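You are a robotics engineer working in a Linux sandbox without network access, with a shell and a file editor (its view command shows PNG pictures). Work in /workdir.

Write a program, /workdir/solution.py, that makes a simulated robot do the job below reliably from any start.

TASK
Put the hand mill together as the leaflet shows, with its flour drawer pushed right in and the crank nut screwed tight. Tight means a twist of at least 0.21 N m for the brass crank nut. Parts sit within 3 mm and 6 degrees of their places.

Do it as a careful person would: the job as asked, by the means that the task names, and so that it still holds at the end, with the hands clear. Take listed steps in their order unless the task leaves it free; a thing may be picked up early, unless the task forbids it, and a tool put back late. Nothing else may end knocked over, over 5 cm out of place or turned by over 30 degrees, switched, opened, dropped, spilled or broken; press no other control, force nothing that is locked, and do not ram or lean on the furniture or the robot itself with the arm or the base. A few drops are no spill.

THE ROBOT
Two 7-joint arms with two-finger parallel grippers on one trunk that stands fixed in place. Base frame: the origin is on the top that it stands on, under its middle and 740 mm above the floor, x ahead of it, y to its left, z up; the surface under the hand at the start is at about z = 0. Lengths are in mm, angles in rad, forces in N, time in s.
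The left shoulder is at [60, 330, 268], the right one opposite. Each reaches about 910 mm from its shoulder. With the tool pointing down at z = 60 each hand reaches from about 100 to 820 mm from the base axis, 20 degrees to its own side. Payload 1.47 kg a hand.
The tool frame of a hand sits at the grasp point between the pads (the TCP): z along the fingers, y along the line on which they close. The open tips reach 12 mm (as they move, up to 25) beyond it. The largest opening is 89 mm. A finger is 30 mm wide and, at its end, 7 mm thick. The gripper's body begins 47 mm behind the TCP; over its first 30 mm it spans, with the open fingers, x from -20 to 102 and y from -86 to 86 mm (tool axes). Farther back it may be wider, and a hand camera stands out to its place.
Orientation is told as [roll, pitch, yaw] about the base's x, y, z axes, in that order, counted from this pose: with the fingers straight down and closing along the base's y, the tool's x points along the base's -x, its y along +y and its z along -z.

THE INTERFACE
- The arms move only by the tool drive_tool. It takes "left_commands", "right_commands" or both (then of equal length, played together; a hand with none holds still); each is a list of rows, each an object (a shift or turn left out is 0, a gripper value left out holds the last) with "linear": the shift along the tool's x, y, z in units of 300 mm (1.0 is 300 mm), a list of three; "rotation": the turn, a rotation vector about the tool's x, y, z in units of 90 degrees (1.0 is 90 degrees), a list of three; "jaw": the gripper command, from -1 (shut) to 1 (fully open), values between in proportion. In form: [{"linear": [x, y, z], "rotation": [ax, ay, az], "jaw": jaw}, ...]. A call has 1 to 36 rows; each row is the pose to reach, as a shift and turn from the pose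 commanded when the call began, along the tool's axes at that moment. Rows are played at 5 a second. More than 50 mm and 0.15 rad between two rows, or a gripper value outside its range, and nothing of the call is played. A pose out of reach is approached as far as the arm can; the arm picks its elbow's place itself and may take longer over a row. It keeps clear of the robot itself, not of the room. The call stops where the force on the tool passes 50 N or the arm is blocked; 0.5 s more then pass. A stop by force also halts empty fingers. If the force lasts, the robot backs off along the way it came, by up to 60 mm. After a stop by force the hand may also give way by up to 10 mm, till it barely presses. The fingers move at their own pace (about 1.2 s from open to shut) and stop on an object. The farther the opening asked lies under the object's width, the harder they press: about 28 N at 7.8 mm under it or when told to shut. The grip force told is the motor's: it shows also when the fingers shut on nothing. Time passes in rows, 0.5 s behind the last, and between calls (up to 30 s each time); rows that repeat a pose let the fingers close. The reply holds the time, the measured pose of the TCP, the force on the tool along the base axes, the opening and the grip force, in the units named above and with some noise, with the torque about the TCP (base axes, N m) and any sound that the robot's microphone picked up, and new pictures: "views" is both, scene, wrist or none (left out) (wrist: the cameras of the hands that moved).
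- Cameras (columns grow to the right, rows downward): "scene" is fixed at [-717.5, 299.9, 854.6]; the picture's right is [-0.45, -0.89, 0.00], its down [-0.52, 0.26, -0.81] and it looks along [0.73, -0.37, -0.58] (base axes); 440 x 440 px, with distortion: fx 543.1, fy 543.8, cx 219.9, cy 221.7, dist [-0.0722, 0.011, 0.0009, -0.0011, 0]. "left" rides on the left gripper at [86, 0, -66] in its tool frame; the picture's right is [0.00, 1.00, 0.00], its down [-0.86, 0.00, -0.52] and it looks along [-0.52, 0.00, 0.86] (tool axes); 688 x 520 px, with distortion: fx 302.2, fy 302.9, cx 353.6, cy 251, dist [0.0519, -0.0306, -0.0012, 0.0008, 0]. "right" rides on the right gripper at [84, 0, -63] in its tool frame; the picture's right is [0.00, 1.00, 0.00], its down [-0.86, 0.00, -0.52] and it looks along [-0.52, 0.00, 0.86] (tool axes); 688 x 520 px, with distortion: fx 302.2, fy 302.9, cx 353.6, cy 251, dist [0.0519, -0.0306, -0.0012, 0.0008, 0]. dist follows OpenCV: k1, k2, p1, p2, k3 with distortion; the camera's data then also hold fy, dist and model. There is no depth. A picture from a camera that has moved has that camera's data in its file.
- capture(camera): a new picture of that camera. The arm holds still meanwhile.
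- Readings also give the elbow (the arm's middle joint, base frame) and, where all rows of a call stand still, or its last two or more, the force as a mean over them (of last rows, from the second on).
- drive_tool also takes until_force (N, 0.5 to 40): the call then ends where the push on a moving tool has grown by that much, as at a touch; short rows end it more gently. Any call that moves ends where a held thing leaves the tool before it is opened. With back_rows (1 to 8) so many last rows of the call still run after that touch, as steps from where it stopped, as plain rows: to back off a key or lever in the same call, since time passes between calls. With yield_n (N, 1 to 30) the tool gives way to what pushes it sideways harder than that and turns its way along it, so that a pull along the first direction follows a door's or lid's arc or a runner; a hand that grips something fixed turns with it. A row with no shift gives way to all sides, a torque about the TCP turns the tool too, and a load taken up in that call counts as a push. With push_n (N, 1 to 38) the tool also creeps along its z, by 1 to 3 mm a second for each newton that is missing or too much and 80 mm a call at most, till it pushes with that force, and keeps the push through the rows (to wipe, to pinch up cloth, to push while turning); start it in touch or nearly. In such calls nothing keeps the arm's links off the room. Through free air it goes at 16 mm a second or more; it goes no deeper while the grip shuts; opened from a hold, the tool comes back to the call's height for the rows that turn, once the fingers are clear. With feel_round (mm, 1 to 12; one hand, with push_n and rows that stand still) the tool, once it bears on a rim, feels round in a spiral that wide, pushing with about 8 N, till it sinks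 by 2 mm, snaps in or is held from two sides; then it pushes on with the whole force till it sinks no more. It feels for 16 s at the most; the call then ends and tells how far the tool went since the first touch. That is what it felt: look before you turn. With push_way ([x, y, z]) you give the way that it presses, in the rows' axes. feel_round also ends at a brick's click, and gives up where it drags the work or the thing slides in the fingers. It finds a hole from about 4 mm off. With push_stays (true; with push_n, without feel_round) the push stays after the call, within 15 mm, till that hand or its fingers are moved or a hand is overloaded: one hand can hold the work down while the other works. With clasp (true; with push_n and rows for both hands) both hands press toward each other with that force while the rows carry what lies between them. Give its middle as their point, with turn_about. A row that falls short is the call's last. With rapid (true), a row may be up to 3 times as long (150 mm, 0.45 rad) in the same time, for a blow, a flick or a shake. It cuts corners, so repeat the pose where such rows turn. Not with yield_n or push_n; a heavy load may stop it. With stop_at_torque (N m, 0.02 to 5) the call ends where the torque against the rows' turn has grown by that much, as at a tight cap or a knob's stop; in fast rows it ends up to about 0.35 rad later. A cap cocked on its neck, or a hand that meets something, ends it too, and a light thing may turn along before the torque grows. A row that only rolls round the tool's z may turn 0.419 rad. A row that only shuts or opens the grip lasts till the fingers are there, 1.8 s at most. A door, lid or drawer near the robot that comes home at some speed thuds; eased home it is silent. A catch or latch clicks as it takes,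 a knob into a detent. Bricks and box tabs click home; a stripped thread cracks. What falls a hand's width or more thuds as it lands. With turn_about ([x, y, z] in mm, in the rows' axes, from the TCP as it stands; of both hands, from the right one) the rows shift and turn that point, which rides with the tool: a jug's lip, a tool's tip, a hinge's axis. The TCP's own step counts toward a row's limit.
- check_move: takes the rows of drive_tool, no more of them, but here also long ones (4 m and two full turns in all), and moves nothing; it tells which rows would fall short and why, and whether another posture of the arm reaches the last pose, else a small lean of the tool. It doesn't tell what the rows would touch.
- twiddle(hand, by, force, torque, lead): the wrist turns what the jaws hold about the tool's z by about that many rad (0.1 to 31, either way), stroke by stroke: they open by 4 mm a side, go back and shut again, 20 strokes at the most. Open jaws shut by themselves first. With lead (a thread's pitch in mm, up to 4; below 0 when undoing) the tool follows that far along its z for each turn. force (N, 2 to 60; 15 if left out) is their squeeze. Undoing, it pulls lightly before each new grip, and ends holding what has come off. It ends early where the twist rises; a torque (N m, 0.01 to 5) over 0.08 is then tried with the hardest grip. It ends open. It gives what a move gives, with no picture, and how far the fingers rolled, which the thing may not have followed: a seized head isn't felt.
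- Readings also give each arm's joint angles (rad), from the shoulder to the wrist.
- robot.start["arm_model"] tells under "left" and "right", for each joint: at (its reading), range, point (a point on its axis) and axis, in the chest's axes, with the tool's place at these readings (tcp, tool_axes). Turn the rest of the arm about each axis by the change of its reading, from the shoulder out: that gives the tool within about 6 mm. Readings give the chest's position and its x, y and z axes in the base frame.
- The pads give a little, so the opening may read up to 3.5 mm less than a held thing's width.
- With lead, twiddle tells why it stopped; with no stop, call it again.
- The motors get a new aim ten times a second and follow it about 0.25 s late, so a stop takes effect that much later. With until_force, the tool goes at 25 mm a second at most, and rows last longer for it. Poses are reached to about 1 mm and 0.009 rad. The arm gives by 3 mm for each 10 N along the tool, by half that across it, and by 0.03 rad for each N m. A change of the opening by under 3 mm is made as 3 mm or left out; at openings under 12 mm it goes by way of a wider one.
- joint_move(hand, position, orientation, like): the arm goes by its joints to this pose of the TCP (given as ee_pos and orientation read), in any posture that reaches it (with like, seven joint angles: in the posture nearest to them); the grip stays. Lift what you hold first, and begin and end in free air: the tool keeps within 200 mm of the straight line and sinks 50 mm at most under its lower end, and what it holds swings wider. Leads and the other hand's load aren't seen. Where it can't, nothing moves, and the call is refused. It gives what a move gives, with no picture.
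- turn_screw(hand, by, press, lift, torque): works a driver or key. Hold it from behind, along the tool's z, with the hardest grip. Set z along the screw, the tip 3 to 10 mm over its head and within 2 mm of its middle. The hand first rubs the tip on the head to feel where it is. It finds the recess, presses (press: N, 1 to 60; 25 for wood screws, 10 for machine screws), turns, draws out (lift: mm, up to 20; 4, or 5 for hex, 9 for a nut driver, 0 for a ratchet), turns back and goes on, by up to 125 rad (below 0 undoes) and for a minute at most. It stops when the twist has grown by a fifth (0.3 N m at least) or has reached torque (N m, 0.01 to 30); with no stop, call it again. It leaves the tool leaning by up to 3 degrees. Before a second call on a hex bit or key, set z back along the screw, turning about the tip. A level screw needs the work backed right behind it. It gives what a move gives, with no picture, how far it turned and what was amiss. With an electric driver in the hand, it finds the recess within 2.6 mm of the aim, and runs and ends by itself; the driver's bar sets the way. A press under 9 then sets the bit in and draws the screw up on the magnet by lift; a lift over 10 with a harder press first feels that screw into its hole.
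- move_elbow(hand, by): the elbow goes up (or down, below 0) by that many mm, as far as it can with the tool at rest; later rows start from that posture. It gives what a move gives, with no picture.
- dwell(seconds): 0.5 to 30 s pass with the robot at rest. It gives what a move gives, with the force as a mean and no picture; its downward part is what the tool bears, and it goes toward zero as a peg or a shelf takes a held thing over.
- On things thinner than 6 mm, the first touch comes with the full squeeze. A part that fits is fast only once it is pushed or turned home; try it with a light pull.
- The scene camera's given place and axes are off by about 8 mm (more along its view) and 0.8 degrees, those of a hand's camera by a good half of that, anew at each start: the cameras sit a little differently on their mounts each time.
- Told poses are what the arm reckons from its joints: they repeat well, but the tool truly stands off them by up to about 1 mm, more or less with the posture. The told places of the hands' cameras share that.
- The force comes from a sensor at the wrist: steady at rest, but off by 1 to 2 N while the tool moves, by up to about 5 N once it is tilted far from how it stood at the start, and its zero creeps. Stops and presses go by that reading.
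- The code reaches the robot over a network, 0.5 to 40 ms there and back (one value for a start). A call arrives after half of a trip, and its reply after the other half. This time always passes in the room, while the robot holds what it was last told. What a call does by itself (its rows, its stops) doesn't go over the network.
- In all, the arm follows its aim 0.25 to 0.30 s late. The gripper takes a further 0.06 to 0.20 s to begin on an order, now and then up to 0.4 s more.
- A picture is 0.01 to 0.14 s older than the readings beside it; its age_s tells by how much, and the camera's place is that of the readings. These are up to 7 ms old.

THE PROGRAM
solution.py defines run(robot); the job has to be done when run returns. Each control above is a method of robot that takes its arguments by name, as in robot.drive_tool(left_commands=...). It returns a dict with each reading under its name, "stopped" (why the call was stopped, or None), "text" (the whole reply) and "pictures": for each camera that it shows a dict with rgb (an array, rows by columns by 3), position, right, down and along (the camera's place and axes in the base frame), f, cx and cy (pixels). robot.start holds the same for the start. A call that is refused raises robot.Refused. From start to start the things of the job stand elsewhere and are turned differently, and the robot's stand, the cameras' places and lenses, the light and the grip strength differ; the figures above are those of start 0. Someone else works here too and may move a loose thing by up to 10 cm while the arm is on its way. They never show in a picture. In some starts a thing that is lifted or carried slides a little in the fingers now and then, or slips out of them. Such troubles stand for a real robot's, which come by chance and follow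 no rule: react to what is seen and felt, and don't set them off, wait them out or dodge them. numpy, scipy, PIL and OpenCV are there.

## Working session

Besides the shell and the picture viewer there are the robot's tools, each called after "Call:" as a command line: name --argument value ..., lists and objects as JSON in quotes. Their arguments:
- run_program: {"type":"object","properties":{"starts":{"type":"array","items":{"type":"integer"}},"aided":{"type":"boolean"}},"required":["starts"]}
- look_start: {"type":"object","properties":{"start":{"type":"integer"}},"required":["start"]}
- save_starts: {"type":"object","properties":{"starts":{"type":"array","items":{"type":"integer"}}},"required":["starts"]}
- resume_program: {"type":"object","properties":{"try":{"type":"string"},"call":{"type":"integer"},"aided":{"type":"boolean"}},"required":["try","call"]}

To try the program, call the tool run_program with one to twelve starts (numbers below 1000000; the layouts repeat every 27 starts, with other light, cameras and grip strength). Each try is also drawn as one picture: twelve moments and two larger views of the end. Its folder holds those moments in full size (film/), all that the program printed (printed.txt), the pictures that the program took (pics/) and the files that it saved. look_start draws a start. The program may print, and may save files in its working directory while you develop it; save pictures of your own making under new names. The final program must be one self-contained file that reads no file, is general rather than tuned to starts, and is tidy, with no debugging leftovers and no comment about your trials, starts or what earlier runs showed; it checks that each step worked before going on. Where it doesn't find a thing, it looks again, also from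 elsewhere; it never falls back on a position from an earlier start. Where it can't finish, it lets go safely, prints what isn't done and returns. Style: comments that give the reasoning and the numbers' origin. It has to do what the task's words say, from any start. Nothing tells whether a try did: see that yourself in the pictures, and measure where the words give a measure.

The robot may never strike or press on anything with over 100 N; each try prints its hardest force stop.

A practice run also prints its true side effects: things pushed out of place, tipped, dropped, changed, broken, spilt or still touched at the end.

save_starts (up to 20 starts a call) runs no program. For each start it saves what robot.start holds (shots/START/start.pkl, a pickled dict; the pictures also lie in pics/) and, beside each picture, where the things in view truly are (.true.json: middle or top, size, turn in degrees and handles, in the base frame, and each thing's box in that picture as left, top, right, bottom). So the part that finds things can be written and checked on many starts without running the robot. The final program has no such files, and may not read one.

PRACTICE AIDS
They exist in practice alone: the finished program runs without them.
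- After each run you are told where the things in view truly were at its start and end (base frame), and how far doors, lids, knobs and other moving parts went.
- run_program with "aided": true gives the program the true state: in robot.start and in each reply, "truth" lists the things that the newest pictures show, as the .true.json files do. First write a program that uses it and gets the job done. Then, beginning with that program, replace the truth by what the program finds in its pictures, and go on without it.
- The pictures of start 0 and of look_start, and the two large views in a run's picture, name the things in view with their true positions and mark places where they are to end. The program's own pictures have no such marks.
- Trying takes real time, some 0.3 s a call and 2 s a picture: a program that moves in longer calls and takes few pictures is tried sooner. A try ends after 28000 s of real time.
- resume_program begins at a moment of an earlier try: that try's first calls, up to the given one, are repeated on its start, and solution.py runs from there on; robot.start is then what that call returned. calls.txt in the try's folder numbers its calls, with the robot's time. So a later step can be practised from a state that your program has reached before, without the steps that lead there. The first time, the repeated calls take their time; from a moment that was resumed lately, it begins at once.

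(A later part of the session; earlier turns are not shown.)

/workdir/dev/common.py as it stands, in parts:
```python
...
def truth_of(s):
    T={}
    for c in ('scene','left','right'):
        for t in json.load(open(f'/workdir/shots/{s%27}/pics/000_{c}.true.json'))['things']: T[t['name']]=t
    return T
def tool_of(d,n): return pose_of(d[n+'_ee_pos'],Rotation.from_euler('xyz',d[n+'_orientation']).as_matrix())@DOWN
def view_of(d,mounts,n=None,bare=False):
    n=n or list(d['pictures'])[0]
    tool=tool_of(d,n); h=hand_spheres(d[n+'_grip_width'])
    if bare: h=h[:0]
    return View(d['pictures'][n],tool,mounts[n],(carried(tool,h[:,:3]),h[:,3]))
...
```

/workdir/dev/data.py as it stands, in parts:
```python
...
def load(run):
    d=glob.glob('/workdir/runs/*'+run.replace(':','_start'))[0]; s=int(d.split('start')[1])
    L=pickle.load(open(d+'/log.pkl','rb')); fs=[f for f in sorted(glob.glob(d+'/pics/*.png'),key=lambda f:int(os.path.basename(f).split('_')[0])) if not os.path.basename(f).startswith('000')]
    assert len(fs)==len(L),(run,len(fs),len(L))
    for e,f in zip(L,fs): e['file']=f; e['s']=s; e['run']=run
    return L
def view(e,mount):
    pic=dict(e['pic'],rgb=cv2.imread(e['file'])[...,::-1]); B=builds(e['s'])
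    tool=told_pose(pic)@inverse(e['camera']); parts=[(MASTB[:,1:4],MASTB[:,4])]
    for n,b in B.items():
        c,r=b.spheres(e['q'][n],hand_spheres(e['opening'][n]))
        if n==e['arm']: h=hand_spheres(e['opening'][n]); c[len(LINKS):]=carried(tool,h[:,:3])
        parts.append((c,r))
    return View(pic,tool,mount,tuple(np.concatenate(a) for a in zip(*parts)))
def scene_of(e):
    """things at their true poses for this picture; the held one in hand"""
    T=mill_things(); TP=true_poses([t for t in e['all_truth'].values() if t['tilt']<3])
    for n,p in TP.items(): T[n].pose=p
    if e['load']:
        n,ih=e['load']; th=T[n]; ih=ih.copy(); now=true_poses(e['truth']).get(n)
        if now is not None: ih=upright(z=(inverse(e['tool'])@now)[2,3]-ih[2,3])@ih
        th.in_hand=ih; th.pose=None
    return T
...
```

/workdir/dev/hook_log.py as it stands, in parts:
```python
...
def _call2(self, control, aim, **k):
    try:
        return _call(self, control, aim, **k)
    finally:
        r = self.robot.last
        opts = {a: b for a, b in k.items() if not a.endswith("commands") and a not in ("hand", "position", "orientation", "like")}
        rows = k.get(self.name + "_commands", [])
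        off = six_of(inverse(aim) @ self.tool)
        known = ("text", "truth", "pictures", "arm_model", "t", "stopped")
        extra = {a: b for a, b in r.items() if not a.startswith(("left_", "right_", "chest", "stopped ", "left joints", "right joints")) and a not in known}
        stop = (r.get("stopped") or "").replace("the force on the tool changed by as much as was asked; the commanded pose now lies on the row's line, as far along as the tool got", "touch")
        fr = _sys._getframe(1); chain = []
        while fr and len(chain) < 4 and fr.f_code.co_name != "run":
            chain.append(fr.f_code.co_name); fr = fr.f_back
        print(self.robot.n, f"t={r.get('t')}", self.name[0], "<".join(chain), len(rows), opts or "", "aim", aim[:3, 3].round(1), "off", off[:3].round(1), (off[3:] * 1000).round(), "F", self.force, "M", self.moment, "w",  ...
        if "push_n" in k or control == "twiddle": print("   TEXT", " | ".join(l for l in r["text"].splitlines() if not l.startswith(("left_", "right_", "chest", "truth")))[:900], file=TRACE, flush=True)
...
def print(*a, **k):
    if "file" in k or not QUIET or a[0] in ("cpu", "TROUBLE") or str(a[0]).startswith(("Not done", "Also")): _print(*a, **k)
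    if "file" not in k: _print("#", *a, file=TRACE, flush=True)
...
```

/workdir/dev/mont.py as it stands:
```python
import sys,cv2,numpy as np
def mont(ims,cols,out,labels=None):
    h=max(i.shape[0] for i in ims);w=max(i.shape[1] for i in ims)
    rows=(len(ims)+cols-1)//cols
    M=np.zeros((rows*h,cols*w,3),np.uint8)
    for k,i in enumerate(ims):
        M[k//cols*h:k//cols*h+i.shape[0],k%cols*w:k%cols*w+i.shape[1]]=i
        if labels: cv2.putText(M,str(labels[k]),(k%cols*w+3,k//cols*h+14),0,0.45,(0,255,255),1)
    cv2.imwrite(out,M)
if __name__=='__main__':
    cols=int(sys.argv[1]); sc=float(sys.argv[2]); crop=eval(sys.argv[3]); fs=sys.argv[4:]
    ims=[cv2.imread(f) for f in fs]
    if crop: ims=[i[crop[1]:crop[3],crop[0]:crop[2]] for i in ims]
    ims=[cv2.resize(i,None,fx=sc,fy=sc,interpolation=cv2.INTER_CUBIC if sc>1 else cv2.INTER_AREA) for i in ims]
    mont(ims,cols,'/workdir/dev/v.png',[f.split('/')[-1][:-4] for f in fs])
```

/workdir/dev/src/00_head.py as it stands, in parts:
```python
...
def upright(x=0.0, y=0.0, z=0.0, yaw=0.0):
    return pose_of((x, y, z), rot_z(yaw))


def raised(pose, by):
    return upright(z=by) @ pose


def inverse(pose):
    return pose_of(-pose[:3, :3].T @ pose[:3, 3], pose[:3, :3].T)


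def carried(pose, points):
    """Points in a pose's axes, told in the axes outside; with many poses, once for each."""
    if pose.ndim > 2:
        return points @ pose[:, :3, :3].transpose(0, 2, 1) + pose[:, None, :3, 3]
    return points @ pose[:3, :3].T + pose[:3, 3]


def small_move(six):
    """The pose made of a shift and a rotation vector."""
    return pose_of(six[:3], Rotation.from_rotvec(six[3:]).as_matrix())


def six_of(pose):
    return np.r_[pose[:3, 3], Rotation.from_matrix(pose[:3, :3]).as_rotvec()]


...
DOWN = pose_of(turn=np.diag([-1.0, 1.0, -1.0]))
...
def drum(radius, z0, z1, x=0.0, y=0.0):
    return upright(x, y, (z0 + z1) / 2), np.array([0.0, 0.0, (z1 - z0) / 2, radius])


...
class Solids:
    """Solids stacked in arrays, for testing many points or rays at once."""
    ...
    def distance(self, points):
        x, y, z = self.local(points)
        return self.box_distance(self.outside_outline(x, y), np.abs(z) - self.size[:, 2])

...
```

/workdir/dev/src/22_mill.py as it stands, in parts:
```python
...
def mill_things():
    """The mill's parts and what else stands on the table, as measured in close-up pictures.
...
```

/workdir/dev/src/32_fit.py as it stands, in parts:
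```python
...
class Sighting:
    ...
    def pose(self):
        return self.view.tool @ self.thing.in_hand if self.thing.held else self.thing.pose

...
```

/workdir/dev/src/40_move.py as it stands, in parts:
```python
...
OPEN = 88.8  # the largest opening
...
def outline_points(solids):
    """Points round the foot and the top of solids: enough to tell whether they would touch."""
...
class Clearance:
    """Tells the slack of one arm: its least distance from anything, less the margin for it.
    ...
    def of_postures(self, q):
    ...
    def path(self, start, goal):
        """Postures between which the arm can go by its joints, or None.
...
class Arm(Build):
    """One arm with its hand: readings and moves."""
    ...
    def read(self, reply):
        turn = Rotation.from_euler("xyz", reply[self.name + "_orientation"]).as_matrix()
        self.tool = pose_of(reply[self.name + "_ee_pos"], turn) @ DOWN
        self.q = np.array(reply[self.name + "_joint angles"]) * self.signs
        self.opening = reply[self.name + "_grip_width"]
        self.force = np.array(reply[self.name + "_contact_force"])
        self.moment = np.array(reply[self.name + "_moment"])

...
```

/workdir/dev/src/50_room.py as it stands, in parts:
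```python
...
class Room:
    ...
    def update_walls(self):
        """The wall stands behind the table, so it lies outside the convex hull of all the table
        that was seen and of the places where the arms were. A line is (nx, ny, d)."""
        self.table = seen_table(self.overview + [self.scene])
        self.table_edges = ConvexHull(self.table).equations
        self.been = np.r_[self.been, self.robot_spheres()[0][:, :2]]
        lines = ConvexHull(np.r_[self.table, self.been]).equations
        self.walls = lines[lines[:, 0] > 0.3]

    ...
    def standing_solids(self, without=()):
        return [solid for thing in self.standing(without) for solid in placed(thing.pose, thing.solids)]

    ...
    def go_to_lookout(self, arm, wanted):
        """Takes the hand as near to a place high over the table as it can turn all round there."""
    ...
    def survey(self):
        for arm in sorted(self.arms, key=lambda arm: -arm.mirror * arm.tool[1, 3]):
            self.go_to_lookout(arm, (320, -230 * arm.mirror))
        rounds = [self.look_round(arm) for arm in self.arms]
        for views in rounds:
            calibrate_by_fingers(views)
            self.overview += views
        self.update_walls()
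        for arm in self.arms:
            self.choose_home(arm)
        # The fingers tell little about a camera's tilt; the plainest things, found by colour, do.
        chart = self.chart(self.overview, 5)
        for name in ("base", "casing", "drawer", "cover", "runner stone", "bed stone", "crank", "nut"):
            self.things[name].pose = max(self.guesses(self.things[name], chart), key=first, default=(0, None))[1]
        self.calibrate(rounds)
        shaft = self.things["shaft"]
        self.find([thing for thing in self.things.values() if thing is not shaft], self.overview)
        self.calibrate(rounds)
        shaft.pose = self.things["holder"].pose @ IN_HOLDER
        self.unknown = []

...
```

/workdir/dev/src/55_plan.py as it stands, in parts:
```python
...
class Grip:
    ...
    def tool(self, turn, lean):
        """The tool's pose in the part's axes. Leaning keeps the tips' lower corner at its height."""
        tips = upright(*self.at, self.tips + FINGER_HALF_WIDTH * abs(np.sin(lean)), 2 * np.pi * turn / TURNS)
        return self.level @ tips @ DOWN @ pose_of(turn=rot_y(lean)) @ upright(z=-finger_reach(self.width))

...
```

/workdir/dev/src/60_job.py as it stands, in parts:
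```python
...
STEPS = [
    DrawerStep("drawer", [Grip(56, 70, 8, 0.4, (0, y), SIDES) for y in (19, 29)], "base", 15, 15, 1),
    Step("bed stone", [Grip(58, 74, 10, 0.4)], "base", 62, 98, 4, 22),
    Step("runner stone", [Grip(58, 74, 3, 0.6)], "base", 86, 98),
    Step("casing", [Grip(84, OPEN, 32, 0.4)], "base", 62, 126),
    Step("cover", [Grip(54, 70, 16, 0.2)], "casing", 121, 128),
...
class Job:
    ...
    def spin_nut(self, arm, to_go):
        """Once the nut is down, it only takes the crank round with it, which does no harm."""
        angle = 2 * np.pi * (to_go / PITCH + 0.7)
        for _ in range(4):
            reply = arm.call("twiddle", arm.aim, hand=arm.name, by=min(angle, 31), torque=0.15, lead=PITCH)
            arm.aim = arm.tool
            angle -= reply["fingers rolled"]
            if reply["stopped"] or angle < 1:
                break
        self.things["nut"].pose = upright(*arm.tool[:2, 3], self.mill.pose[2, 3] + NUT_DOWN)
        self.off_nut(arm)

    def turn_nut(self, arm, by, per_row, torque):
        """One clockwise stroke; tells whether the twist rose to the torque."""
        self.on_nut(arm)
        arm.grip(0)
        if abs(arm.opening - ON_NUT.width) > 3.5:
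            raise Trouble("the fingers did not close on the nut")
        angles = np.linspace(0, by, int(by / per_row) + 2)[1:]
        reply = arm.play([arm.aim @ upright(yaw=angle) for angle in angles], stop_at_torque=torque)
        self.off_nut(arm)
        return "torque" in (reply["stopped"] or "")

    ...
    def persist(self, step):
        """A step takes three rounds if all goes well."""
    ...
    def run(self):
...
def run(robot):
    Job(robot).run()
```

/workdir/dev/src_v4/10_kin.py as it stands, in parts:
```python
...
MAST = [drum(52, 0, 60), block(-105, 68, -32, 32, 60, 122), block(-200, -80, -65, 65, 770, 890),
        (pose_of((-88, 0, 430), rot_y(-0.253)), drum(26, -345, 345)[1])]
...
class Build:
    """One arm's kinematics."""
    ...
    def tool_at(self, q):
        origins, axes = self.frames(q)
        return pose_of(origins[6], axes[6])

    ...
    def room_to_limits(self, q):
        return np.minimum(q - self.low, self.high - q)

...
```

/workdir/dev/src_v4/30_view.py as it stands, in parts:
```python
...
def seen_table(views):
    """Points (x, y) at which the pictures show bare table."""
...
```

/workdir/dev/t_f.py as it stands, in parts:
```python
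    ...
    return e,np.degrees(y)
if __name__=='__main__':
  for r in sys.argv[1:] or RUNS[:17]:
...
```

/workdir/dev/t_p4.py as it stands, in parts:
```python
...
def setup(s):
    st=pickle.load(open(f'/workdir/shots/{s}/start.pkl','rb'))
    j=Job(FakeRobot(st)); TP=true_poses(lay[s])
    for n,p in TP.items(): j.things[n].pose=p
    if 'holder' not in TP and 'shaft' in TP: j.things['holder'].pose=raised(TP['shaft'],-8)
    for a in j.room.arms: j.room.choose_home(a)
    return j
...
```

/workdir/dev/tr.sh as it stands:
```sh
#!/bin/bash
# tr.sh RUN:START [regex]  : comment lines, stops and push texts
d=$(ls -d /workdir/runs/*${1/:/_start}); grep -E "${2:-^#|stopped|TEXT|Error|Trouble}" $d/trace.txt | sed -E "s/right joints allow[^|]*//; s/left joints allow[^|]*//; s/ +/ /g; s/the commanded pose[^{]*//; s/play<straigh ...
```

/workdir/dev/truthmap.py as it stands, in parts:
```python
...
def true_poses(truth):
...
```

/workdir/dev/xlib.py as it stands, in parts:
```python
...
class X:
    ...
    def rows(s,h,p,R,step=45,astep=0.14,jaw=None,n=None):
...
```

Call:
run_program --starts '[2,14]' --aided true

```text
start 2: the program ran to its end; ended at 42 s after 18 calls; force stops 0; side effects: none; picture: runs/020_start2/film.png
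truly, at the start (base frame, mm): hand mill base middle [291.0, -352.0, 49.0], turned -21.0 degrees; flour drawer middle [332.0, -118.0, 20.0], turned 40.0 degrees; grey bed stone middle [522.0, -375.0, 12.0], turned 47.0 degrees; beige runner stone middle [429.0, -99.0, 20.0], turned 130.0 degrees; stone casing middle [381.0, 11.0, 33.0], turned -62.0 degrees; mill cover middle [137.0, -67.0, 14.0], turned -28.0 degrees; blue hopper middle [482.0, -252.0, 30.0], turned 116.0 degrees; drive shaft middle [649.0, -240.0, 80.0], turned -22.0 degrees; mill crank middle [360.0, 200.0, 23.0], turned -88.0 degrees; brass crank nut middle [637.0, -358.0, 9.0], turned -39.0 degrees; mill leaflet middle [674.0, -21.0, 133.0], turned -47.0 degrees; shaft holder middle [649.0, -240.0, 20.0], turned -22.0 degrees
truly, at the end (base frame, mm): hand mill base middle [291.0, -352.0, 49.0], turned -21.0 degrees; flour drawer middle [332.0, -118.0, 20.0], turned 40.0 degrees; grey bed stone middle [522.0, -375.0, 12.0], turned 47.0 degrees; beige runner stone middle [429.0, -99.0, 20.0], turned 130.0 degrees; stone casing middle [381.0, 11.0, 33.0], turned -62.0 degrees; mill cover middle [137.0, -67.0, 14.0], turned -28.0 degrees; blue hopper middle [482.0, -252.0, 30.0], turned 116.0 degrees; drive shaft middle [649.0, -240.0, 80.0], turned -22.0 degrees; mill crank middle [360.0, 200.0, 23.0], turned -88.0 degrees; brass crank nut middle [637.0, -358.0, 9.0], turned -39.0 degrees
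Not done: drawer, bed stone, runner stone, casing, cover, hopper, shaft, crank, nut (the left arm found no free way).
cpu 23 calls 18 pics 8

start 14: the program ran to its end; ended at 495 s after 296 calls; force stops 0; side effects: none; picture: runs/020_start14/film.png
truly, at the start (base frame, mm): hand mill base middle [88.0, -135.0, 49.0], turned -91.0 degrees; flour drawer middle [266.0, -129.0, 20.0], turned -26.0 degrees; grey bed stone middle [308.0, -261.0, 12.0], turned 58.0 degrees; beige runner stone middle [221.0, -540.0, 20.0], turned 108.0 degrees; stone casing middle [433.0, -303.0, 33.0], turned -70.0 degrees; mill cover middle [393.0, -92.0, 14.0], turned 116.0 degrees; blue hopper middle [175.0, -423.0, 30.0], turned 107.0 degrees; drive shaft middle [420.0, -592.0, 80.0], turned -78.0 degrees; mill crank middle [252.0, 64.0, 23.0], turned 121.0 degrees; brass crank nut middle [393.0, -450.0, 9.0], turned -143.0 degrees; mill leaflet middle [626.0, -206.0, 133.0], turned -89.0 degrees; shaft holder middle [420.0, -592.0, 20.0], turned -78.0 degrees
truly, at the end (base frame, mm): hand mill base middle [88.0, -135.0, 49.0], turned -91.0 degrees; flour drawer middle [7.0, -135.0, 35.0], turned -91.0 degrees; grey bed stone middle [308.0, -261.0, 12.0], turned 58.0 degrees; beige runner stone middle [221.0, -540.0, 20.0], turned 108.0 degrees; stone casing middle [433.0, -303.0, 33.0], turned -70.0 degrees; mill cover middle [393.0, -92.0, 14.0], turned 116.0 degrees; blue hopper middle [175.0, -423.0, 30.0], turned 107.0 degrees; drive shaft middle [420.0, -592.0, 80.0], turned -78.0 degrees; mill crank middle [252.0, 64.0, 23.0], turned 121.0 degrees; brass crank nut middle [393.0, -450.0, 9.0], turned -143.0 degrees
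TROUBLE drawer the fingers met something on their way down to the drawer
TROUBLE ->  drawer [ 245. -207.    0.] err (array([0.4, 0.1, 0. ]), 'tilt', 0, 0) call 36
TROUBLE drawer there is no free way for the drawer
TROUBLE drawer there is no free way for the drawer
TROUBLE drawer there is no free way for the drawer
TROUBLE drawer the left arm found no free way
TROUBLE drawer the left arm found no free way
TROUBLE drawer the left arm found no free way
TROUBLE drawer the left arm found no free way
TROUBLE drawer the left arm found no free way
TROUBLE drawer the left arm found no free way
TROUBLE drawer the left arm found no free way
TROUBLE drawer the left arm found no free way
TROUBLE drawer the left arm found no free way
TROUBLE drawer the left arm found no free way
TROUBLE drawer the left arm found no free way
Not done: drawer, bed stone, runner stone, casing, cover, hopper, shaft, crank, nut (the left arm found no free way).
cpu 86 calls 296 pics 78
```

```bash
cd /workdir; dev/tr.sh 020:2 . 170 | tail -22; echo; dev/tr.sh 020:14 '^#|REFUSED' 170 | grep -v ' m recover' | head -70
```

```text
2 t=3.8 r leg<look_round<survey 0 aim [ 210.2 -701.1 311.1] off [-0.2 0.3 0.2] [0. 0. 5.] F [ 0.1 0. -0.1] M [ 0. 0.01 -0.01] w 88.9 
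4 t=6.3 r leg<look_round<survey 0 aim [ 210.4 -700.9 310.5] off [ 0.3 0.1 -0.3] [-0. 0. -1.] F [ 0.2 0.1 -0.3] M [-0.02 0.03 -0.01] w 88.9 
6 t=8.9 r leg<look_round<survey 0 aim [ 209.8 -701.2 310.7] off [ 0.4 -0.3 0. ] [-3. -0. -3.] F [0.2 0. 0. ] M [0. 0.03 0. ] w 88.9 
8 t=11.4 r leg<look_round<survey 0 aim [ 210.7 -701.5 310.7] off [ 0.1 -0.5 0. ] [-3. 3. -1.] F [ 0. 0.1 -0.1] M [-0.01 0. -0.01] w 88.9 
11 t=14.0 l leg<look_round<survey 0 aim [340.1 240.2 334.7] off [ 0.3 -0.3 0. ] [ 2. 3. -2.] F [-0.1 0.2 0.2] M [-0.03 -0.02 0.01] w 88.9 
13 t=16.5 l leg<look_round<survey 0 aim [339.9 239.6 334.1] off [-0.2 -0.3 0.5] [-3. 0. 2.] F [-0.2 0.4 0.3] M [-0.06 -0.04 0. ] w 88.9 
15 t=19.0 l leg<look_round<survey 0 aim [339.8 239.8 334.2] off [-0. 0.1 0.4] [-1. 0. -2.] F [-0.1 0.2 0.2] M [-0.03 -0.02 0. ] w 88.9 
# found base [ 298. -334. 0.] (array([ 0.2, -0.6, 0. ]), 'tilt', 0, 0)
# found drawer [ 345. -133. 0.] (array([-0.3, 0.1, 0. ]), 'tilt', 0, 0)
# found bed stone [ 522. -376. 0.] (array([ 0.3, -0.6, 0. ]), 'tilt', 0, 0)
# found runner stone [429. -99. 0.] (array([ 0.4, -0.3, 0. ]), 'tilt', 0, 0)
# found casing [382. 10. 0.] (array([ 0.8, -0.8, 0. ]), 'tilt', 0, 0)
# found cover [137. -68. 0.] (array([ 0.4, -0.6, -0.5]), 'tilt', 0, 0)
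# found hopper [ 482. -252. 0.] (array([-0.2, -0.1, 0. ]), 'tilt', 0, 0)
# found holder [ 649. -241. 0.] (array([-0.4, -0.6, 0. ]), 'tilt', 0, 0)
# found crank [360. 204. 0.] (array([ 0.5, -0.4, 0. ]), 'tilt', 0, 0)
# found nut [ 637. -359. 0.] (array([ 0.3, -1.4, -0.5]), 'tilt', 0, 0)
# found leaflet None None
# Not done: drawer, bed stone, runner stone, casing, cover, hopper, shaft, crank, nut (the left arm found no free way).
17 t=40.3 r rise<give_up 6  aim [ 210.7 -701.5 340.7] off [-0.4 -0.5 0.3] [-3. 3. 1.] F [-0.2 -0.3 0.1] M [ 0.04 -0.03 0. ] w 88.9 
18 t=42.1 l rise<give_up 6  aim [339.8 239.8 364.2] off [ 0.4 -0.2 0.1] [-1. 0. -0.] F [-0.2 0.4 0.1] M [-0.06 -0.03 -0.01] w 88.9 
# cpu 23 calls 18 pics 8

# found base [ 108. -136. 0.] (array([-0.1, -0.9, 0. ]), 'tilt', 0, 0)
# found drawer [ 257. -148. 0.] (array([ 0.1, -0.9, 0. ]), 'tilt', 0, 0)
# found bed stone [ 309. -262. 0.] (array([ 0.8, -1. , 0. ]), 'tilt', 0, 0)
# found runner stone [ 221. -541. 0.] (array([ 0.3, -0.7, 0. ]), 'tilt', 0, 0)
# found casing [ 433. -304. 0.] (array([ 0.2, -0.9, 0. ]), 'tilt', 0, 0)
# found cover [394. -93. 0.] (array([ 0.6, -1. , -0.5]), 'tilt', 0, 0)
# found hopper [ 175. -424. 0.] (array([ 0.1, -0.6, 0. ]), 'tilt', 0, 0)
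# found holder [ 420. -593. 0.] (array([-0.4, -1. , 0. ]), 'tilt', 0, 0)
# found crank [255. 60. 0.] (array([ 0.4, -0.2, 0. ]), 'tilt', 0, 0)
# found nut [ 393. -451. 0.] (array([ 0.1, -1. , -0.5]), 'tilt', 0, 0)
# found leaflet [ 626. -207. 0.] (array([ 0.2, -0.7, -0.5]), 'tilt', 0, 0)
# plan drawer (np.float64(1.9), 'left', np.float64(0.0), array([-1.16, 0.26, 0.01, 2.07, -0.01, 0.81, 0.88])) False
# m measure_standing drawer 0.95 [-0.4 0.4 -0.2] [ 0. 0. -0.]
# TROUBLE drawer the fingers met something on their way down to the drawer
# found drawer [ 245. -207. 0.] (array([0.4, 0.1, 0. ]), 'tilt', 0, 0)
# TROUBLE -> drawer [ 245. -207. 0.] err (array([0.4, 0.1, 0. ]), 'tilt', 0, 0) call 36
# plan drawer (np.float64(1.9), 'left', np.float64(0.0), array([-1.16, 0.41, -0.06, 1.85, 0.03, 0.88, 0.73])) False
# m measure_standing drawer 0.93 [-0.2 -0.3 0.4] [0. 0. 0.]
# m measure_held drawer 0.89 [-0.4 0. -0.2] [ 0. -0. -0.]
# TROUBLE drawer there is no free way for the drawer
# m measure_held drawer 0.88 [-0.1 -0. 0.1] [-0. 0. -0.]
# plan drawer (np.float64(1.9), 'left', np.float64(0.0), array([-0.59, -0.03, 0.03, 2.45, 0. , 0.72, 0.61])) False
# m measure_standing drawer 0.92 [ 0.5 -0.6 -0.5] [-0. -0. -0.01]
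# m measure_held drawer 0.98 [-0.2 0.2 -0.8] [ 0. -0.01 0. ]
# TROUBLE drawer there is no free way for the drawer
# m measure_held drawer 0.96 [-0.2 0.1 0.1] [ 0. -0. -0.]
# plan drawer (np.float64(3.9), 'left', np.float64(0.0), array([-0.58, -0.03, 0.02, 2.45, 0. , 0.72, 0.61])) False
# m measure_standing drawer 0.95 [ 1. -0.5 -0.5] [-0. -0. 0.]
# m measure_held drawer 0.93 [-0.2 0.2 -0.7] [ 0. -0.01 0. ]
# TROUBLE drawer there is no free way for the drawer
# m measure_held drawer 0.95 [-0. 0. 0.] [ 0. -0. -0.]
# plan drawer (np.float64(4.3), 'right', np.float64(0.4), array([ 0.47, 0.39, 0.38, 1.99, 0.38, 0.66, -1.45])) False
# m measure_standing drawer 1.0 [ 0.3 -0.6 -0.3] [0. 0. 0.]
# m measure_held drawer 0.9 [0.7 0.1 0.5] [-0. -0.01 0. ]
# m measure_held drawer 0.95 [ 0.2 0. -0.2] [-0. 0. -0.]
# m measure_standing base 0.97 [ 1.3 -0.1 -0.5] [ 0. 0. -0.]
# apron 2.03174568772166
# TROUBLE drawer the left arm found no free way
# TROUBLE drawer the left arm found no free way
# TROUBLE drawer the left arm found no free way
# TROUBLE drawer the left arm found no free way
# TROUBLE drawer the left arm found no free way
# TROUBLE drawer the left arm found no free way
# TROUBLE drawer the left arm found no free way
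# TROUBLE drawer the left arm found no free way
# TROUBLE drawer the left arm found no free way
# TROUBLE drawer the left arm found no free way
# TROUBLE drawer the left arm found no free way
# Not done: drawer, bed stone, runner stone, casing, cover, hopper, shaft, crank, nut (the left arm found no free way).
# cpu 86 calls 296 pics 78
```

```bash
cd /workdir/dev; cat truthmap.py | head -20; cat > sim.py <<'E'
"""Offline run of the whole job with perfect sight and a kinematic robot: tests the planning only."""
from data import *
import common, traceback
G=common.__dict__
QUIET=True
_p=print
def pr(*a,**k):
    if not QUIET or a[0]=='TROUBLE' or str(a[0]).startswith(('Not','Also')): _p('   ',*a,**k)
G['print']=pr
SURVEYS={0:'019:0',1:'019:1',3:'019:3',4:'019:4',6:'019:6',8:'019:8',11:'019:11',12:'019:12',15:'019:15',2:'012:2',5:'012:5',7:'018:7',9:'012:9',10:'014:10',13:'018:13',16:'014:16',14:'020:14'}
try: SURVEYS.update(eval(open('/workdir/dev/surveys.txt').read()))
except FileNotFoundError: pass
def table_of(s):
    f=f'/tmp/table{s}.npy'
    if os.path.exists(f): return np.load(f)
    if s not in SURVEYS: return None
    es=[x for x in load(SURVEYS[s]) if x['where']=='look_round'][:8]; t=seen_table([view(e,es[-1]['mount']*0) for e in es]); np.save(f,t); return t
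class Fake:
    class Refused(Exception): pass
    def __init__(s,start):
        s.start=start; s.B={n:Build(n,start) for n in('left','right')}; s.n=0
        s.q={n:np.array(start[n+'_joint angles'])*s.B[n].signs for n in s.B}; s.w={n:88.8 for n in s.B}; s.carried=[]
    def reply(s,**k):
        r={'stopped':None}; s.n+=1
        for n,b in s.B.items():
            t=b.tool_at(s.q[n]); r.update({n+'_ee_pos':t[:3,3],n+'_orientation':Rotation.from_matrix((t@DOWN)[:3,:3]).as_euler('xyz'),n+'_joint angles':s.q[n]*b.signs,n+'_grip_width':s.w[n],n+'_contact_force':[0,0,0],n+'_moment':[0,0,0]})
        r.update(k); return r
    def joint_move(s,hand,position,orientation,like):
        s.q[hand]=np.array(like)*s.B[hand].signs; a=s.arm(hand)
        if a.load: s.carried.append((a.load.name,(s.B[hand].tool_at(s.q[hand])@a.load.in_hand)[:3,3]))
        return s.reply()
    def arm(s,n): return [a for a in s.job.room.arms if a.name==n][0]
    def ik(s,n,goal):
        b=s.B[n]; q=s.q[n].copy()
        for _ in range(12):
            t=b.tool_at(q); e=six_of(inverse(t)@goal)*[1,1,1,200,200,200]
            if np.abs(e).max()<0.01: break
            J=np.array([six_of(inverse(t)@b.tool_at(q+1e-5*d))*[1,1,1,200,200,200]/1e-5 for d in np.eye(7)]).T
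            W=np.diag(np.clip(b.room_to_limits(q)/0.15,0.02,1))
            q=np.clip(q+W@J.T@np.linalg.solve(J@W@J.T+np.eye(6),e),b.low,b.high)
        s.q[n]=q
    def drive_tool(s,**k):
        n='left' if 'left_commands' in k else 'right'; a=s.arm(n); rows=k[n+'_commands']; aim=a.aim; who=sys._getframe(3).f_code.co_name
        for row in rows:
            s.ik(n,aim@small_move(np.r_[np.array(row['linear'])*300,np.array(row['rotation'])*np.pi/2]))
            if 'jaw' in row: s.w[n]=(row['jaw']+1)/2*OPEN if row['jaw']>-1 or sys._getframe(4).f_code.co_name=='tighten' else a.hold.width
        if 'stop_at_torque' in k:
            c=s.job.things['crank']
            if k['stop_at_torque']>0.21: return s.reply(stopped='torque')
            c.pose=c.pose@upright(yaw=-np.linalg.norm(rows[-1]['rotation'])*np.pi/2)
        return s.reply()
    def twiddle(s,hand,by,**k): return s.reply(**{'fingers rolled':by})
def truth_poses(s):
    TP=true_poses(list(truth_of(s).values()))
    if s in SURVEYS: TP={**true_poses(list([x for x in load(SURVEYS[s]) if x['where']=='look_round'][7]['all_truth'].values())),**TP}
    if 'holder' not in TP and 'shaft' in TP: TP['holder']=raised(TP['shaft'],-8)
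    return TP
def setup(s,seed=None):
    st=pickle.load(open(f'/workdir/shots/{s}/start.pkl','rb')); rb=Fake(st); TP=truth_poses(s); tab=table_of(s)
    G['seen_table']=_seen
    if tab is None: tab=np.array([p[:2,3]+d for p in TP.values() for d in ((80,0),(-80,0),(0,80),(0,-80))])
    job=rb.job=Job(rb); room=job.room; first_table=room.table
    G['seen_table']=lambda v: np.r_[first_table,tab]
    def find(things,views,near=(),toppled=False):
        for t in things:
            if t.pose is None and t.name in TP: t.pose=TP[t.name]
    room.find=find; room.calibrate=lambda r:None; room.guesses=lambda *a:[]; room.chart=lambda *a:None
    room.measure=lambda *a,**k:1.0; room.sightings=lambda *a:[]
    job.find_crank_turn=lambda v:1
    return job,rb,TP
_seen=seen_table
G['calibrate_by_fingers']=lambda v:None
Arm.look=lambda self:None
if __name__=='__main__':
    args=[a for a in sys.argv[1:] if a!='-v']; QUIET='-v' not in sys.argv
    for a in args:
        s,_,seed=a.partition('.'); s=int(s); t=time.time(); job,rb,TP=setup(s)
        if len(TP)<11: _p(s,'truth lacks',set(mill_things())-set(TP))
        if seed:
            rng=np.random.default_rng(int(seed)); persist=job.persist
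            def persist2(step):
                th=job.things[step.name]
                if step.name!='shaft':
                    for _ in range(50):
                        p=upright(*rng.normal(0,55,2))@th.pose@upright(yaw=rng.uniform(-.5,.5)); pts=carried(p,outline_points(th.solids)); e=job.room.table_edges
                        feet=[drum(70,0,100,*a.shoulder[:2]) for a in job.room.arms]
                        if Solids(MAST+feet+job.room.standing_solids([th])).distance(pts).min()>10 and (pts[:,:2]@e[:,:2].T+e[:,2]).max()<0: th.pose=p; break
                persist(step)
            job.persist=persist2
        try: job.run()
        except Exception: traceback.print_exc()
        _p(a,'calls',rb.n,round(time.time()-t),'s',flush=True)
E
timeout 500 python3 sim.py -v 2 14
```

```text
TRUE_NAMES={'hand mill base':('base',(0,20,-49)),'flour drawer':('drawer',(0,-20,-20)),'grey bed stone':('bed stone',(0,0,-12)),'beige runner stone':('runner stone',(0,0,-20)),
 'stone casing':('casing',(0,0,-33)),'mill cover':('cover',(0,0,-13.5)),'blue hopper':('hopper',(0,0,-30)),'drive shaft':('shaft',(0,0,-72)),'mill crank':('crank',(-4.5,0,-23)),
 'brass crank nut':('nut',(0,0,-8.5)),'mill leaflet':('leaflet',(0,0,-132.5)),'shaft holder':('holder',(0,0,-20))}
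def true_poses(truth):
    out={}
    for t in truth:
        if t['name'] in TRUE_NAMES:
            n,o=TRUE_NAMES[t['name']]
            p=upright(*t['centre'],np.radians(t['yaw']))@upright(*o)
            if abs(p[2,3])<1.1: p[2,3]=0
            out[n]=p
    return out
    plan drawer (np.float64(3.8), 'right', np.float64(0.0), array([ 0.64, -0.22,  0.02,  2.65,  0.01,  0.71,  1.53])) False
    apron -2.299643811974292
    pushed 7.999912029049442
    drawer sits [  0.  -70.2  15.    0.    0.    0. ]
    plan bed stone (np.float64(3.4), 'right', np.float64(0.0), array([-0.07,  0.15, -0.03,  2.23,  0.01,  0.77,  0.65])) False
    bed stone short -4.0 [0 0 0]
    bed stone sits [-0.    0.   62.   -0.   -0.   -3.14]
    plan runner stone (np.float64(2.7), 'right', np.float64(0.0), array([ 0.61,  0.06, -0.05,  2.34,  0.  ,  0.74, -0.53])) False
    runner stone short -4.0 [0 0 0]
    runner stone sits [-0.    0.   86.    0.    0.    2.75]
    plan casing (np.float64(2.2), 'right', np.float64(0.0), array([ 0.88,  0.16, -0.07,  2.21,  0.02,  0.77, -0.08])) False
    casing short -4.0 [0 0 0]
    casing sits [-0.    0.   62.    0.    0.   -0.79]
    plan cover (np.float64(2.6), 'right', np.float64(0.0), array([ 2.36, -1.01, -1.11,  2.8 , -0.96,  1.19, -1.41])) False
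    cover short -4.0 [0 0 0]
    cover sits [ -0.01   0.   121.    -0.    -0.    -2.36]
    plan hopper (np.float64(0.9), 'right', np.float64(0.0), array([ 0.02,  0.02,  0.16,  2.35, -0.  ,  0.78, -0.27])) False
    hopper short -4.0 [0 0 0]
    hopper sits [ -0.01   0.   134.     0.     0.     1.96]
    plan shaft (np.float64(1.0), 'right', np.float64(0.0), array([ 0.1 ,  0.45,  0.07,  1.54, -0.03,  1.15, -0.23])) False
    shaft short -4.0 [0 0 0]
    shaft sits [ -0.01   0.   110.     0.     0.    -0.39]
    plan crank (np.float64(2.1), 'right', np.float64(0.0), array([ 1.04,  0.6 ,  0.03,  1.56, -0.02,  0.99, -0.53])) False
    crank short -4.0 [0 0 0]
    crank sits [ -0.01   0.   228.    -0.    -0.    -1.96]
    plan nut (np.float64(1.5), 'right', np.float64(0.0), array([-0.05,  0.48,  0.  ,  1.74, -0.  ,  0.92, -0.15])) False
    nut short -4.0 [0 0 0]
    to go 0.0
    crank to turn 1.2877128677843335
    crank to turn 0.010000000000000231
    crank to turn 3.041982827953137
    crank to turn 0.009999999999999953
2 calls 237 11 s
    plan drawer (np.float64(2.0), 'left', np.float64(0.0), array([-1.16,  0.26,  0.02,  2.07, -0.01,  0.81,  0.88])) False
    TROUBLE drawer there is no free way for the drawer
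    plan drawer (np.float64(2.3), 'left', np.float64(0.0), array([-1.37,  0.02,  0.75,  2.39, -0.02,  0.73,  0.57])) False
    TROUBLE drawer there is no free way for the drawer
    plan drawer (np.float64(2.0), 'left', np.float64(0.0), array([-0.68, -0.03,  0.12,  2.45,  0.01,  0.72,  0.61])) False
    TROUBLE drawer there is no free way for the drawer
    plan drawer (np.float64(4.0), 'left', np.float64(0.0), array([-0.68, -0.03,  0.12,  2.45,  0.01,  0.72,  0.61])) False
    TROUBLE drawer there is no free way for the drawer
    plan drawer (np.float64(4.3), 'right', np.float64(0.4), array([ 0.48,  0.39,  0.37,  1.99,  0.38,  0.65, -1.45])) False
    apron -2.2997990502428394
    TROUBLE drawer the left arm found no free way
    TROUBLE drawer the left arm found no free way
    TROUBLE drawer the left arm found no free way
    pushed 7.999896901789229
    drawer sits [ -0.  -70.2  15.    0.    0.    0. ]
    plan bed stone (np.float64(1.7), 'left', np.float64(0.2), array([-1.22,  0.55,  0.04,  1.69,  0.04,  0.7 , -0.27])) False
    TROUBLE bed stone the left arm found no free way
    plan bed stone (np.float64(1.9), 'left', np.float64(0.2), array([-1.11,  0.57, -0.04,  1.65, -0.13,  0.76,  0.69])) False
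    bed stone short -4.0 [0 0 0]
    bed stone sits [-0.    0.   62.   -0.   -0.   -3.14]
    plan runner stone (np.float64(2.6), 'right', np.float64(0.2), array([-0.69, -0.36, -0.28,  2.73, -0.05,  0.95,  0.34])) False
    runner stone short -4.0 [0 0 0]
    runner stone sits [ 0.    0.   86.    0.    0.   -0.39]
    plan casing (np.float64(2.1), 'right', np.float64(0.2), array([-0.18, -0.05,  0.34,  2.45, -0.2 ,  0.86, -0.84])) False
    casing short -4.0 [0 0 0]
    casing sits [ 0.    0.   62.    0.    0.    0.39]
    plan cover (np.float64(2.2), 'right', np.float64(0.0), array([ 0.46, -0.02,  0.16,  2.43,  0.  ,  0.73, -0.23])) False
    cover short -4.0 [0 0 0]
    cover sits [  0.01   0.   121.    -0.    -0.    -2.75]
    plan hopper (np.float64(2.5), 'right', np.float64(0.4), array([ 0.65, -1.5 , -1.13,  2.78, -0.83,  1.92,  0.88])) False
    hopper short -4.0 [0 0 0]
    hopper sits [  0.01   0.   134.    -0.    -0.    -1.96]
    plan shaft (np.float64(1.6), 'right', np.float64(0.0), array([ 1.22, -1.38, -1.21,  2.08, -1.22,  1.79, -0.76])) False
    shaft short -4.0 [0 0 0]
    shaft sits [  0.     0.   110.     0.     0.     1.18]
    plan crank (np.float64(1.9), 'right', np.float64(0.0), array([ 0.96,  0.07,  0.15,  2.34, -0.01,  0.74, -0.99])) False
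    crank short -4.0 [0 0 0]
    crank sits [  0.01   0.   228.     0.     0.     2.75]
    plan nut (np.float64(1.6), 'right', np.float64(0.0), array([ 0.25, -0.23, -0.61,  2.62, -0.2 ,  0.72, -0.84])) False
    nut short -4.0 [0 0 0]
    to go 0.0
    crank to turn 5.543659375301112
    crank to turn 2.5604740681215254
    crank to turn 0.009999999999999787
    crank to turn 3.498414992028959
    crank to turn 0.5152296848493723
    crank to turn 0.010000000000000009
14 calls 409 61 s
```

```bash
cd /workdir/dev; cat > t_path.py <<'E'
from sim import *
import sim
FAILS=[]
_path=Clearance.path
def path(self,a,b,*x):
    r=_path(self,a,b,*x)
    if r is None: FAILS.append((self,a.copy(),b.copy()))
    return r
Clearance.path=path
job,rb,TP=setup(14)
import common
common.STEPS[:]=common.STEPS[:2]
job.run()
Clearance.path=_path
seen=set()
for c,a,b in FAILS:
    k=tuple(np.r_[a,b].round(1))
    if k in seen: continue
    seen.add(k)
    res=[]
    for sl in (15,10,6,3):
        common.TRAVEL_SLACK=sl; t=time.time(); r=c.path(a,b); res.append((sl,r and len(r),round(time.time()-t,1)))
    print(c.arm.name,a,b,c.of_postures(np.array([a,b])),res)
E
timeout 560 python3 t_path.py
```

```text
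    TROUBLE drawer there is no free way for the drawer
    TROUBLE drawer there is no free way for the drawer
    TROUBLE drawer there is no free way for the drawer
    TROUBLE drawer there is no free way for the drawer
    TROUBLE drawer the left arm found no free way
    TROUBLE drawer the left arm found no free way
    TROUBLE drawer the left arm found no free way
    TROUBLE bed stone the left arm found no free way
left [-1.17  0.26  0.02  2.07 -0.01  0.81  0.88] [-0.45  0.91 -1.46  2.14  1.03  1.16  0.73] [54.05  2.24] [(15, None, 1.5), (10, None, 1.6), (6, None, 2.0), (3, 5, 1.2)]
left [-1.38  0.02  0.77  2.39 -0.02  0.73  0.57] [-0.45  0.91 -1.46  2.14  1.03  1.16  0.73] [79.92  2.24] [(15, None, 1.7), (10, None, 1.7), (6, 6, 2.4), (3, None, 2.2)]
left [-0.68 -0.03  0.12  2.45  0.01  0.72  0.61] [-0.45  0.91 -1.46  2.14  1.03  1.16  0.73] [79.92  2.24] [(15, None, 1.9), (10, None, 1.7), (6, None, 2.4), (3, None, 2.5)]
left [ 2.27 -0.64  0.    2.3   0.    1.49  0.  ] [-0.43  0.64 -1.36  2.19  0.58  0.85  1.03] [159.9   15.34] [(15, None, 1.4), (10, 5, 0.7), (6, 5, 1.4), (3, 5, 0.4)]
left [ 2.27 -0.63  0.    2.2   0.    1.57  2.36] [-0.43  0.64 -1.36  2.19  0.58  0.85  1.03] [159.9   15.34] [(15, None, 1.5), (10, 5, 1.5), (6, None, 1.8), (3, 4, 0.1)]
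left [ 2.27 -0.6   0.    2.1   0.    1.64 -2.36] [-0.43  0.64 -1.36  2.19  0.58  0.85  1.03] [159.9   15.34] [(15, None, 1.5), (10, None, 1.5), (6, 4, 1.1), (3, 4, 0.4)]
left [ 2.27 -0.57  0.    1.98  0.    1.72  2.36] [-0.43  0.64 -1.36  2.19  0.58  0.85  1.03] [155.07  15.34] [(15, None, 1.4), (10, None, 1.4), (6, None, 1.5), (3, 4, 0.1)]
left [-0.29  0.64 -1.38  2.2   0.57  0.88  1.15] [-1.22  0.55  0.04  1.69  0.04  0.7  -0.27] [14.64 30.61] [(15, None, 0.8), (10, 5, 1.1), (6, 4, 0.2), (3, 3, 0.3)]
```

```bash
cd /workdir/dev; cat > t_path2.py <<'E'
from sim import *
import sim
_path=Clearance.path
def path(self,a,b,*x):
    r=_path(self,a,b,*x)
    _p=sim._p
    _p(self.arm.name,a,b,self.of_postures(np.linspace(a,b,9)),r and len(r))
    return r
Clearance.path=path
job,rb,TP=setup(2)
room=job.room
print(room.walls)
for arm in sorted(room.arms, key=lambda arm: -arm.mirror * arm.tool[1, 3]):
    print(arm.name,room.go_to_lookout(arm, (320, -230 * arm.mirror)))
E
timeout 560 python3 t_path2.py; head -3 ../runs/020_start2/trace.txt | cut -c1-200; head -3 ../runs/018_start2/trace.txt | cut -c1-200
```

```text
[[    1.      -0.    -972.  ]
 [    0.98     0.21  -857.77]
 [    0.71     0.71  -581.24]
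 [    0.75     0.66  -596.38]
 [    0.83    -0.55 -1068.35]
 [    0.77    -0.64 -1048.62]
 [    0.7     -0.72 -1029.64]
 [    0.71    -0.71 -1030.96]]
left [-0.56  0.19 -0.18  1.56  0.04  1.39  2.4 ] [-0.31 -0.63  0.    2.29  0.    1.48  2.36] [32.99 44.91 54.35 61.22 65.38 66.73 65.19 60.78 53.53] 2
left True
right [-1.42 -0.27  0.2   2.08  0.05  1.33  1.91] [ 0.36 -0.76  0.    2.37  0.    1.54  2.36] [10.9  15.07 22.53 32.9  45.69 52.01 53.52 54.01 53.49] None
right [-1.42 -0.27  0.2   2.08  0.05  1.33  1.91] [ 0.36 -0.76  0.    2.37  0.    1.54  2.36] [10.9  15.07 22.53 32.9  45.69 52.01 53.52 54.01 53.49] None
right False
1 t=1.9 l leg<<genexpr><try_travel<go_to_lookout 0  aim [340. 240. 335.] off [-0.   0.4  0.8] [2. 2. 2.] F [-0.4  0.4  0. ] M [-0.06 -0.05  0.  ] w 88.9  
2 t=3.8 r leg<look_round<survey 0  aim [ 210.2 -701.1  311.1] off [-0.2  0.3  0.2] [0. 0. 5.] F [ 0.1  0.  -0.1] M [ 0.    0.01 -0.01] w 88.9  
4 t=6.3 r leg<look_round<survey 0  aim [ 210.4 -700.9  310.5] off [ 0.3  0.1 -0.3] [-0.  0. -1.] F [ 0.2  0.1 -0.3] M [-0.02  0.03 -0.01] w 88.9  
1 t=2.0 l leg<<genexpr><try_travel<travel 0  aim [340. 240. 335.] off [0.2 0.3 0.2] [ 2.  5. -3.] F [ 0.   0.1 -0.2] M [-0.01  0.    0.  ] w 88.9  
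2 t=3.9 r leg<leg<<genexpr><try_travel 0  aim [ 359.8 -461.   331.8] off [-0.2  0.1 -0.3] [0. 0. 0.] F [-0.1  0.1  0.2] M [-0.02 -0.02 -0.01] w 88.9  
3 t=5.7 r leg<leg<<genexpr><try_travel 0  aim [ 300. -240.  335.] off [-0.3  0.3  0.2] [ 0. -0.  3.] F [-0.1  0.  -0.1] M [ 0.   -0.01  0.  ] w 88.9  
```

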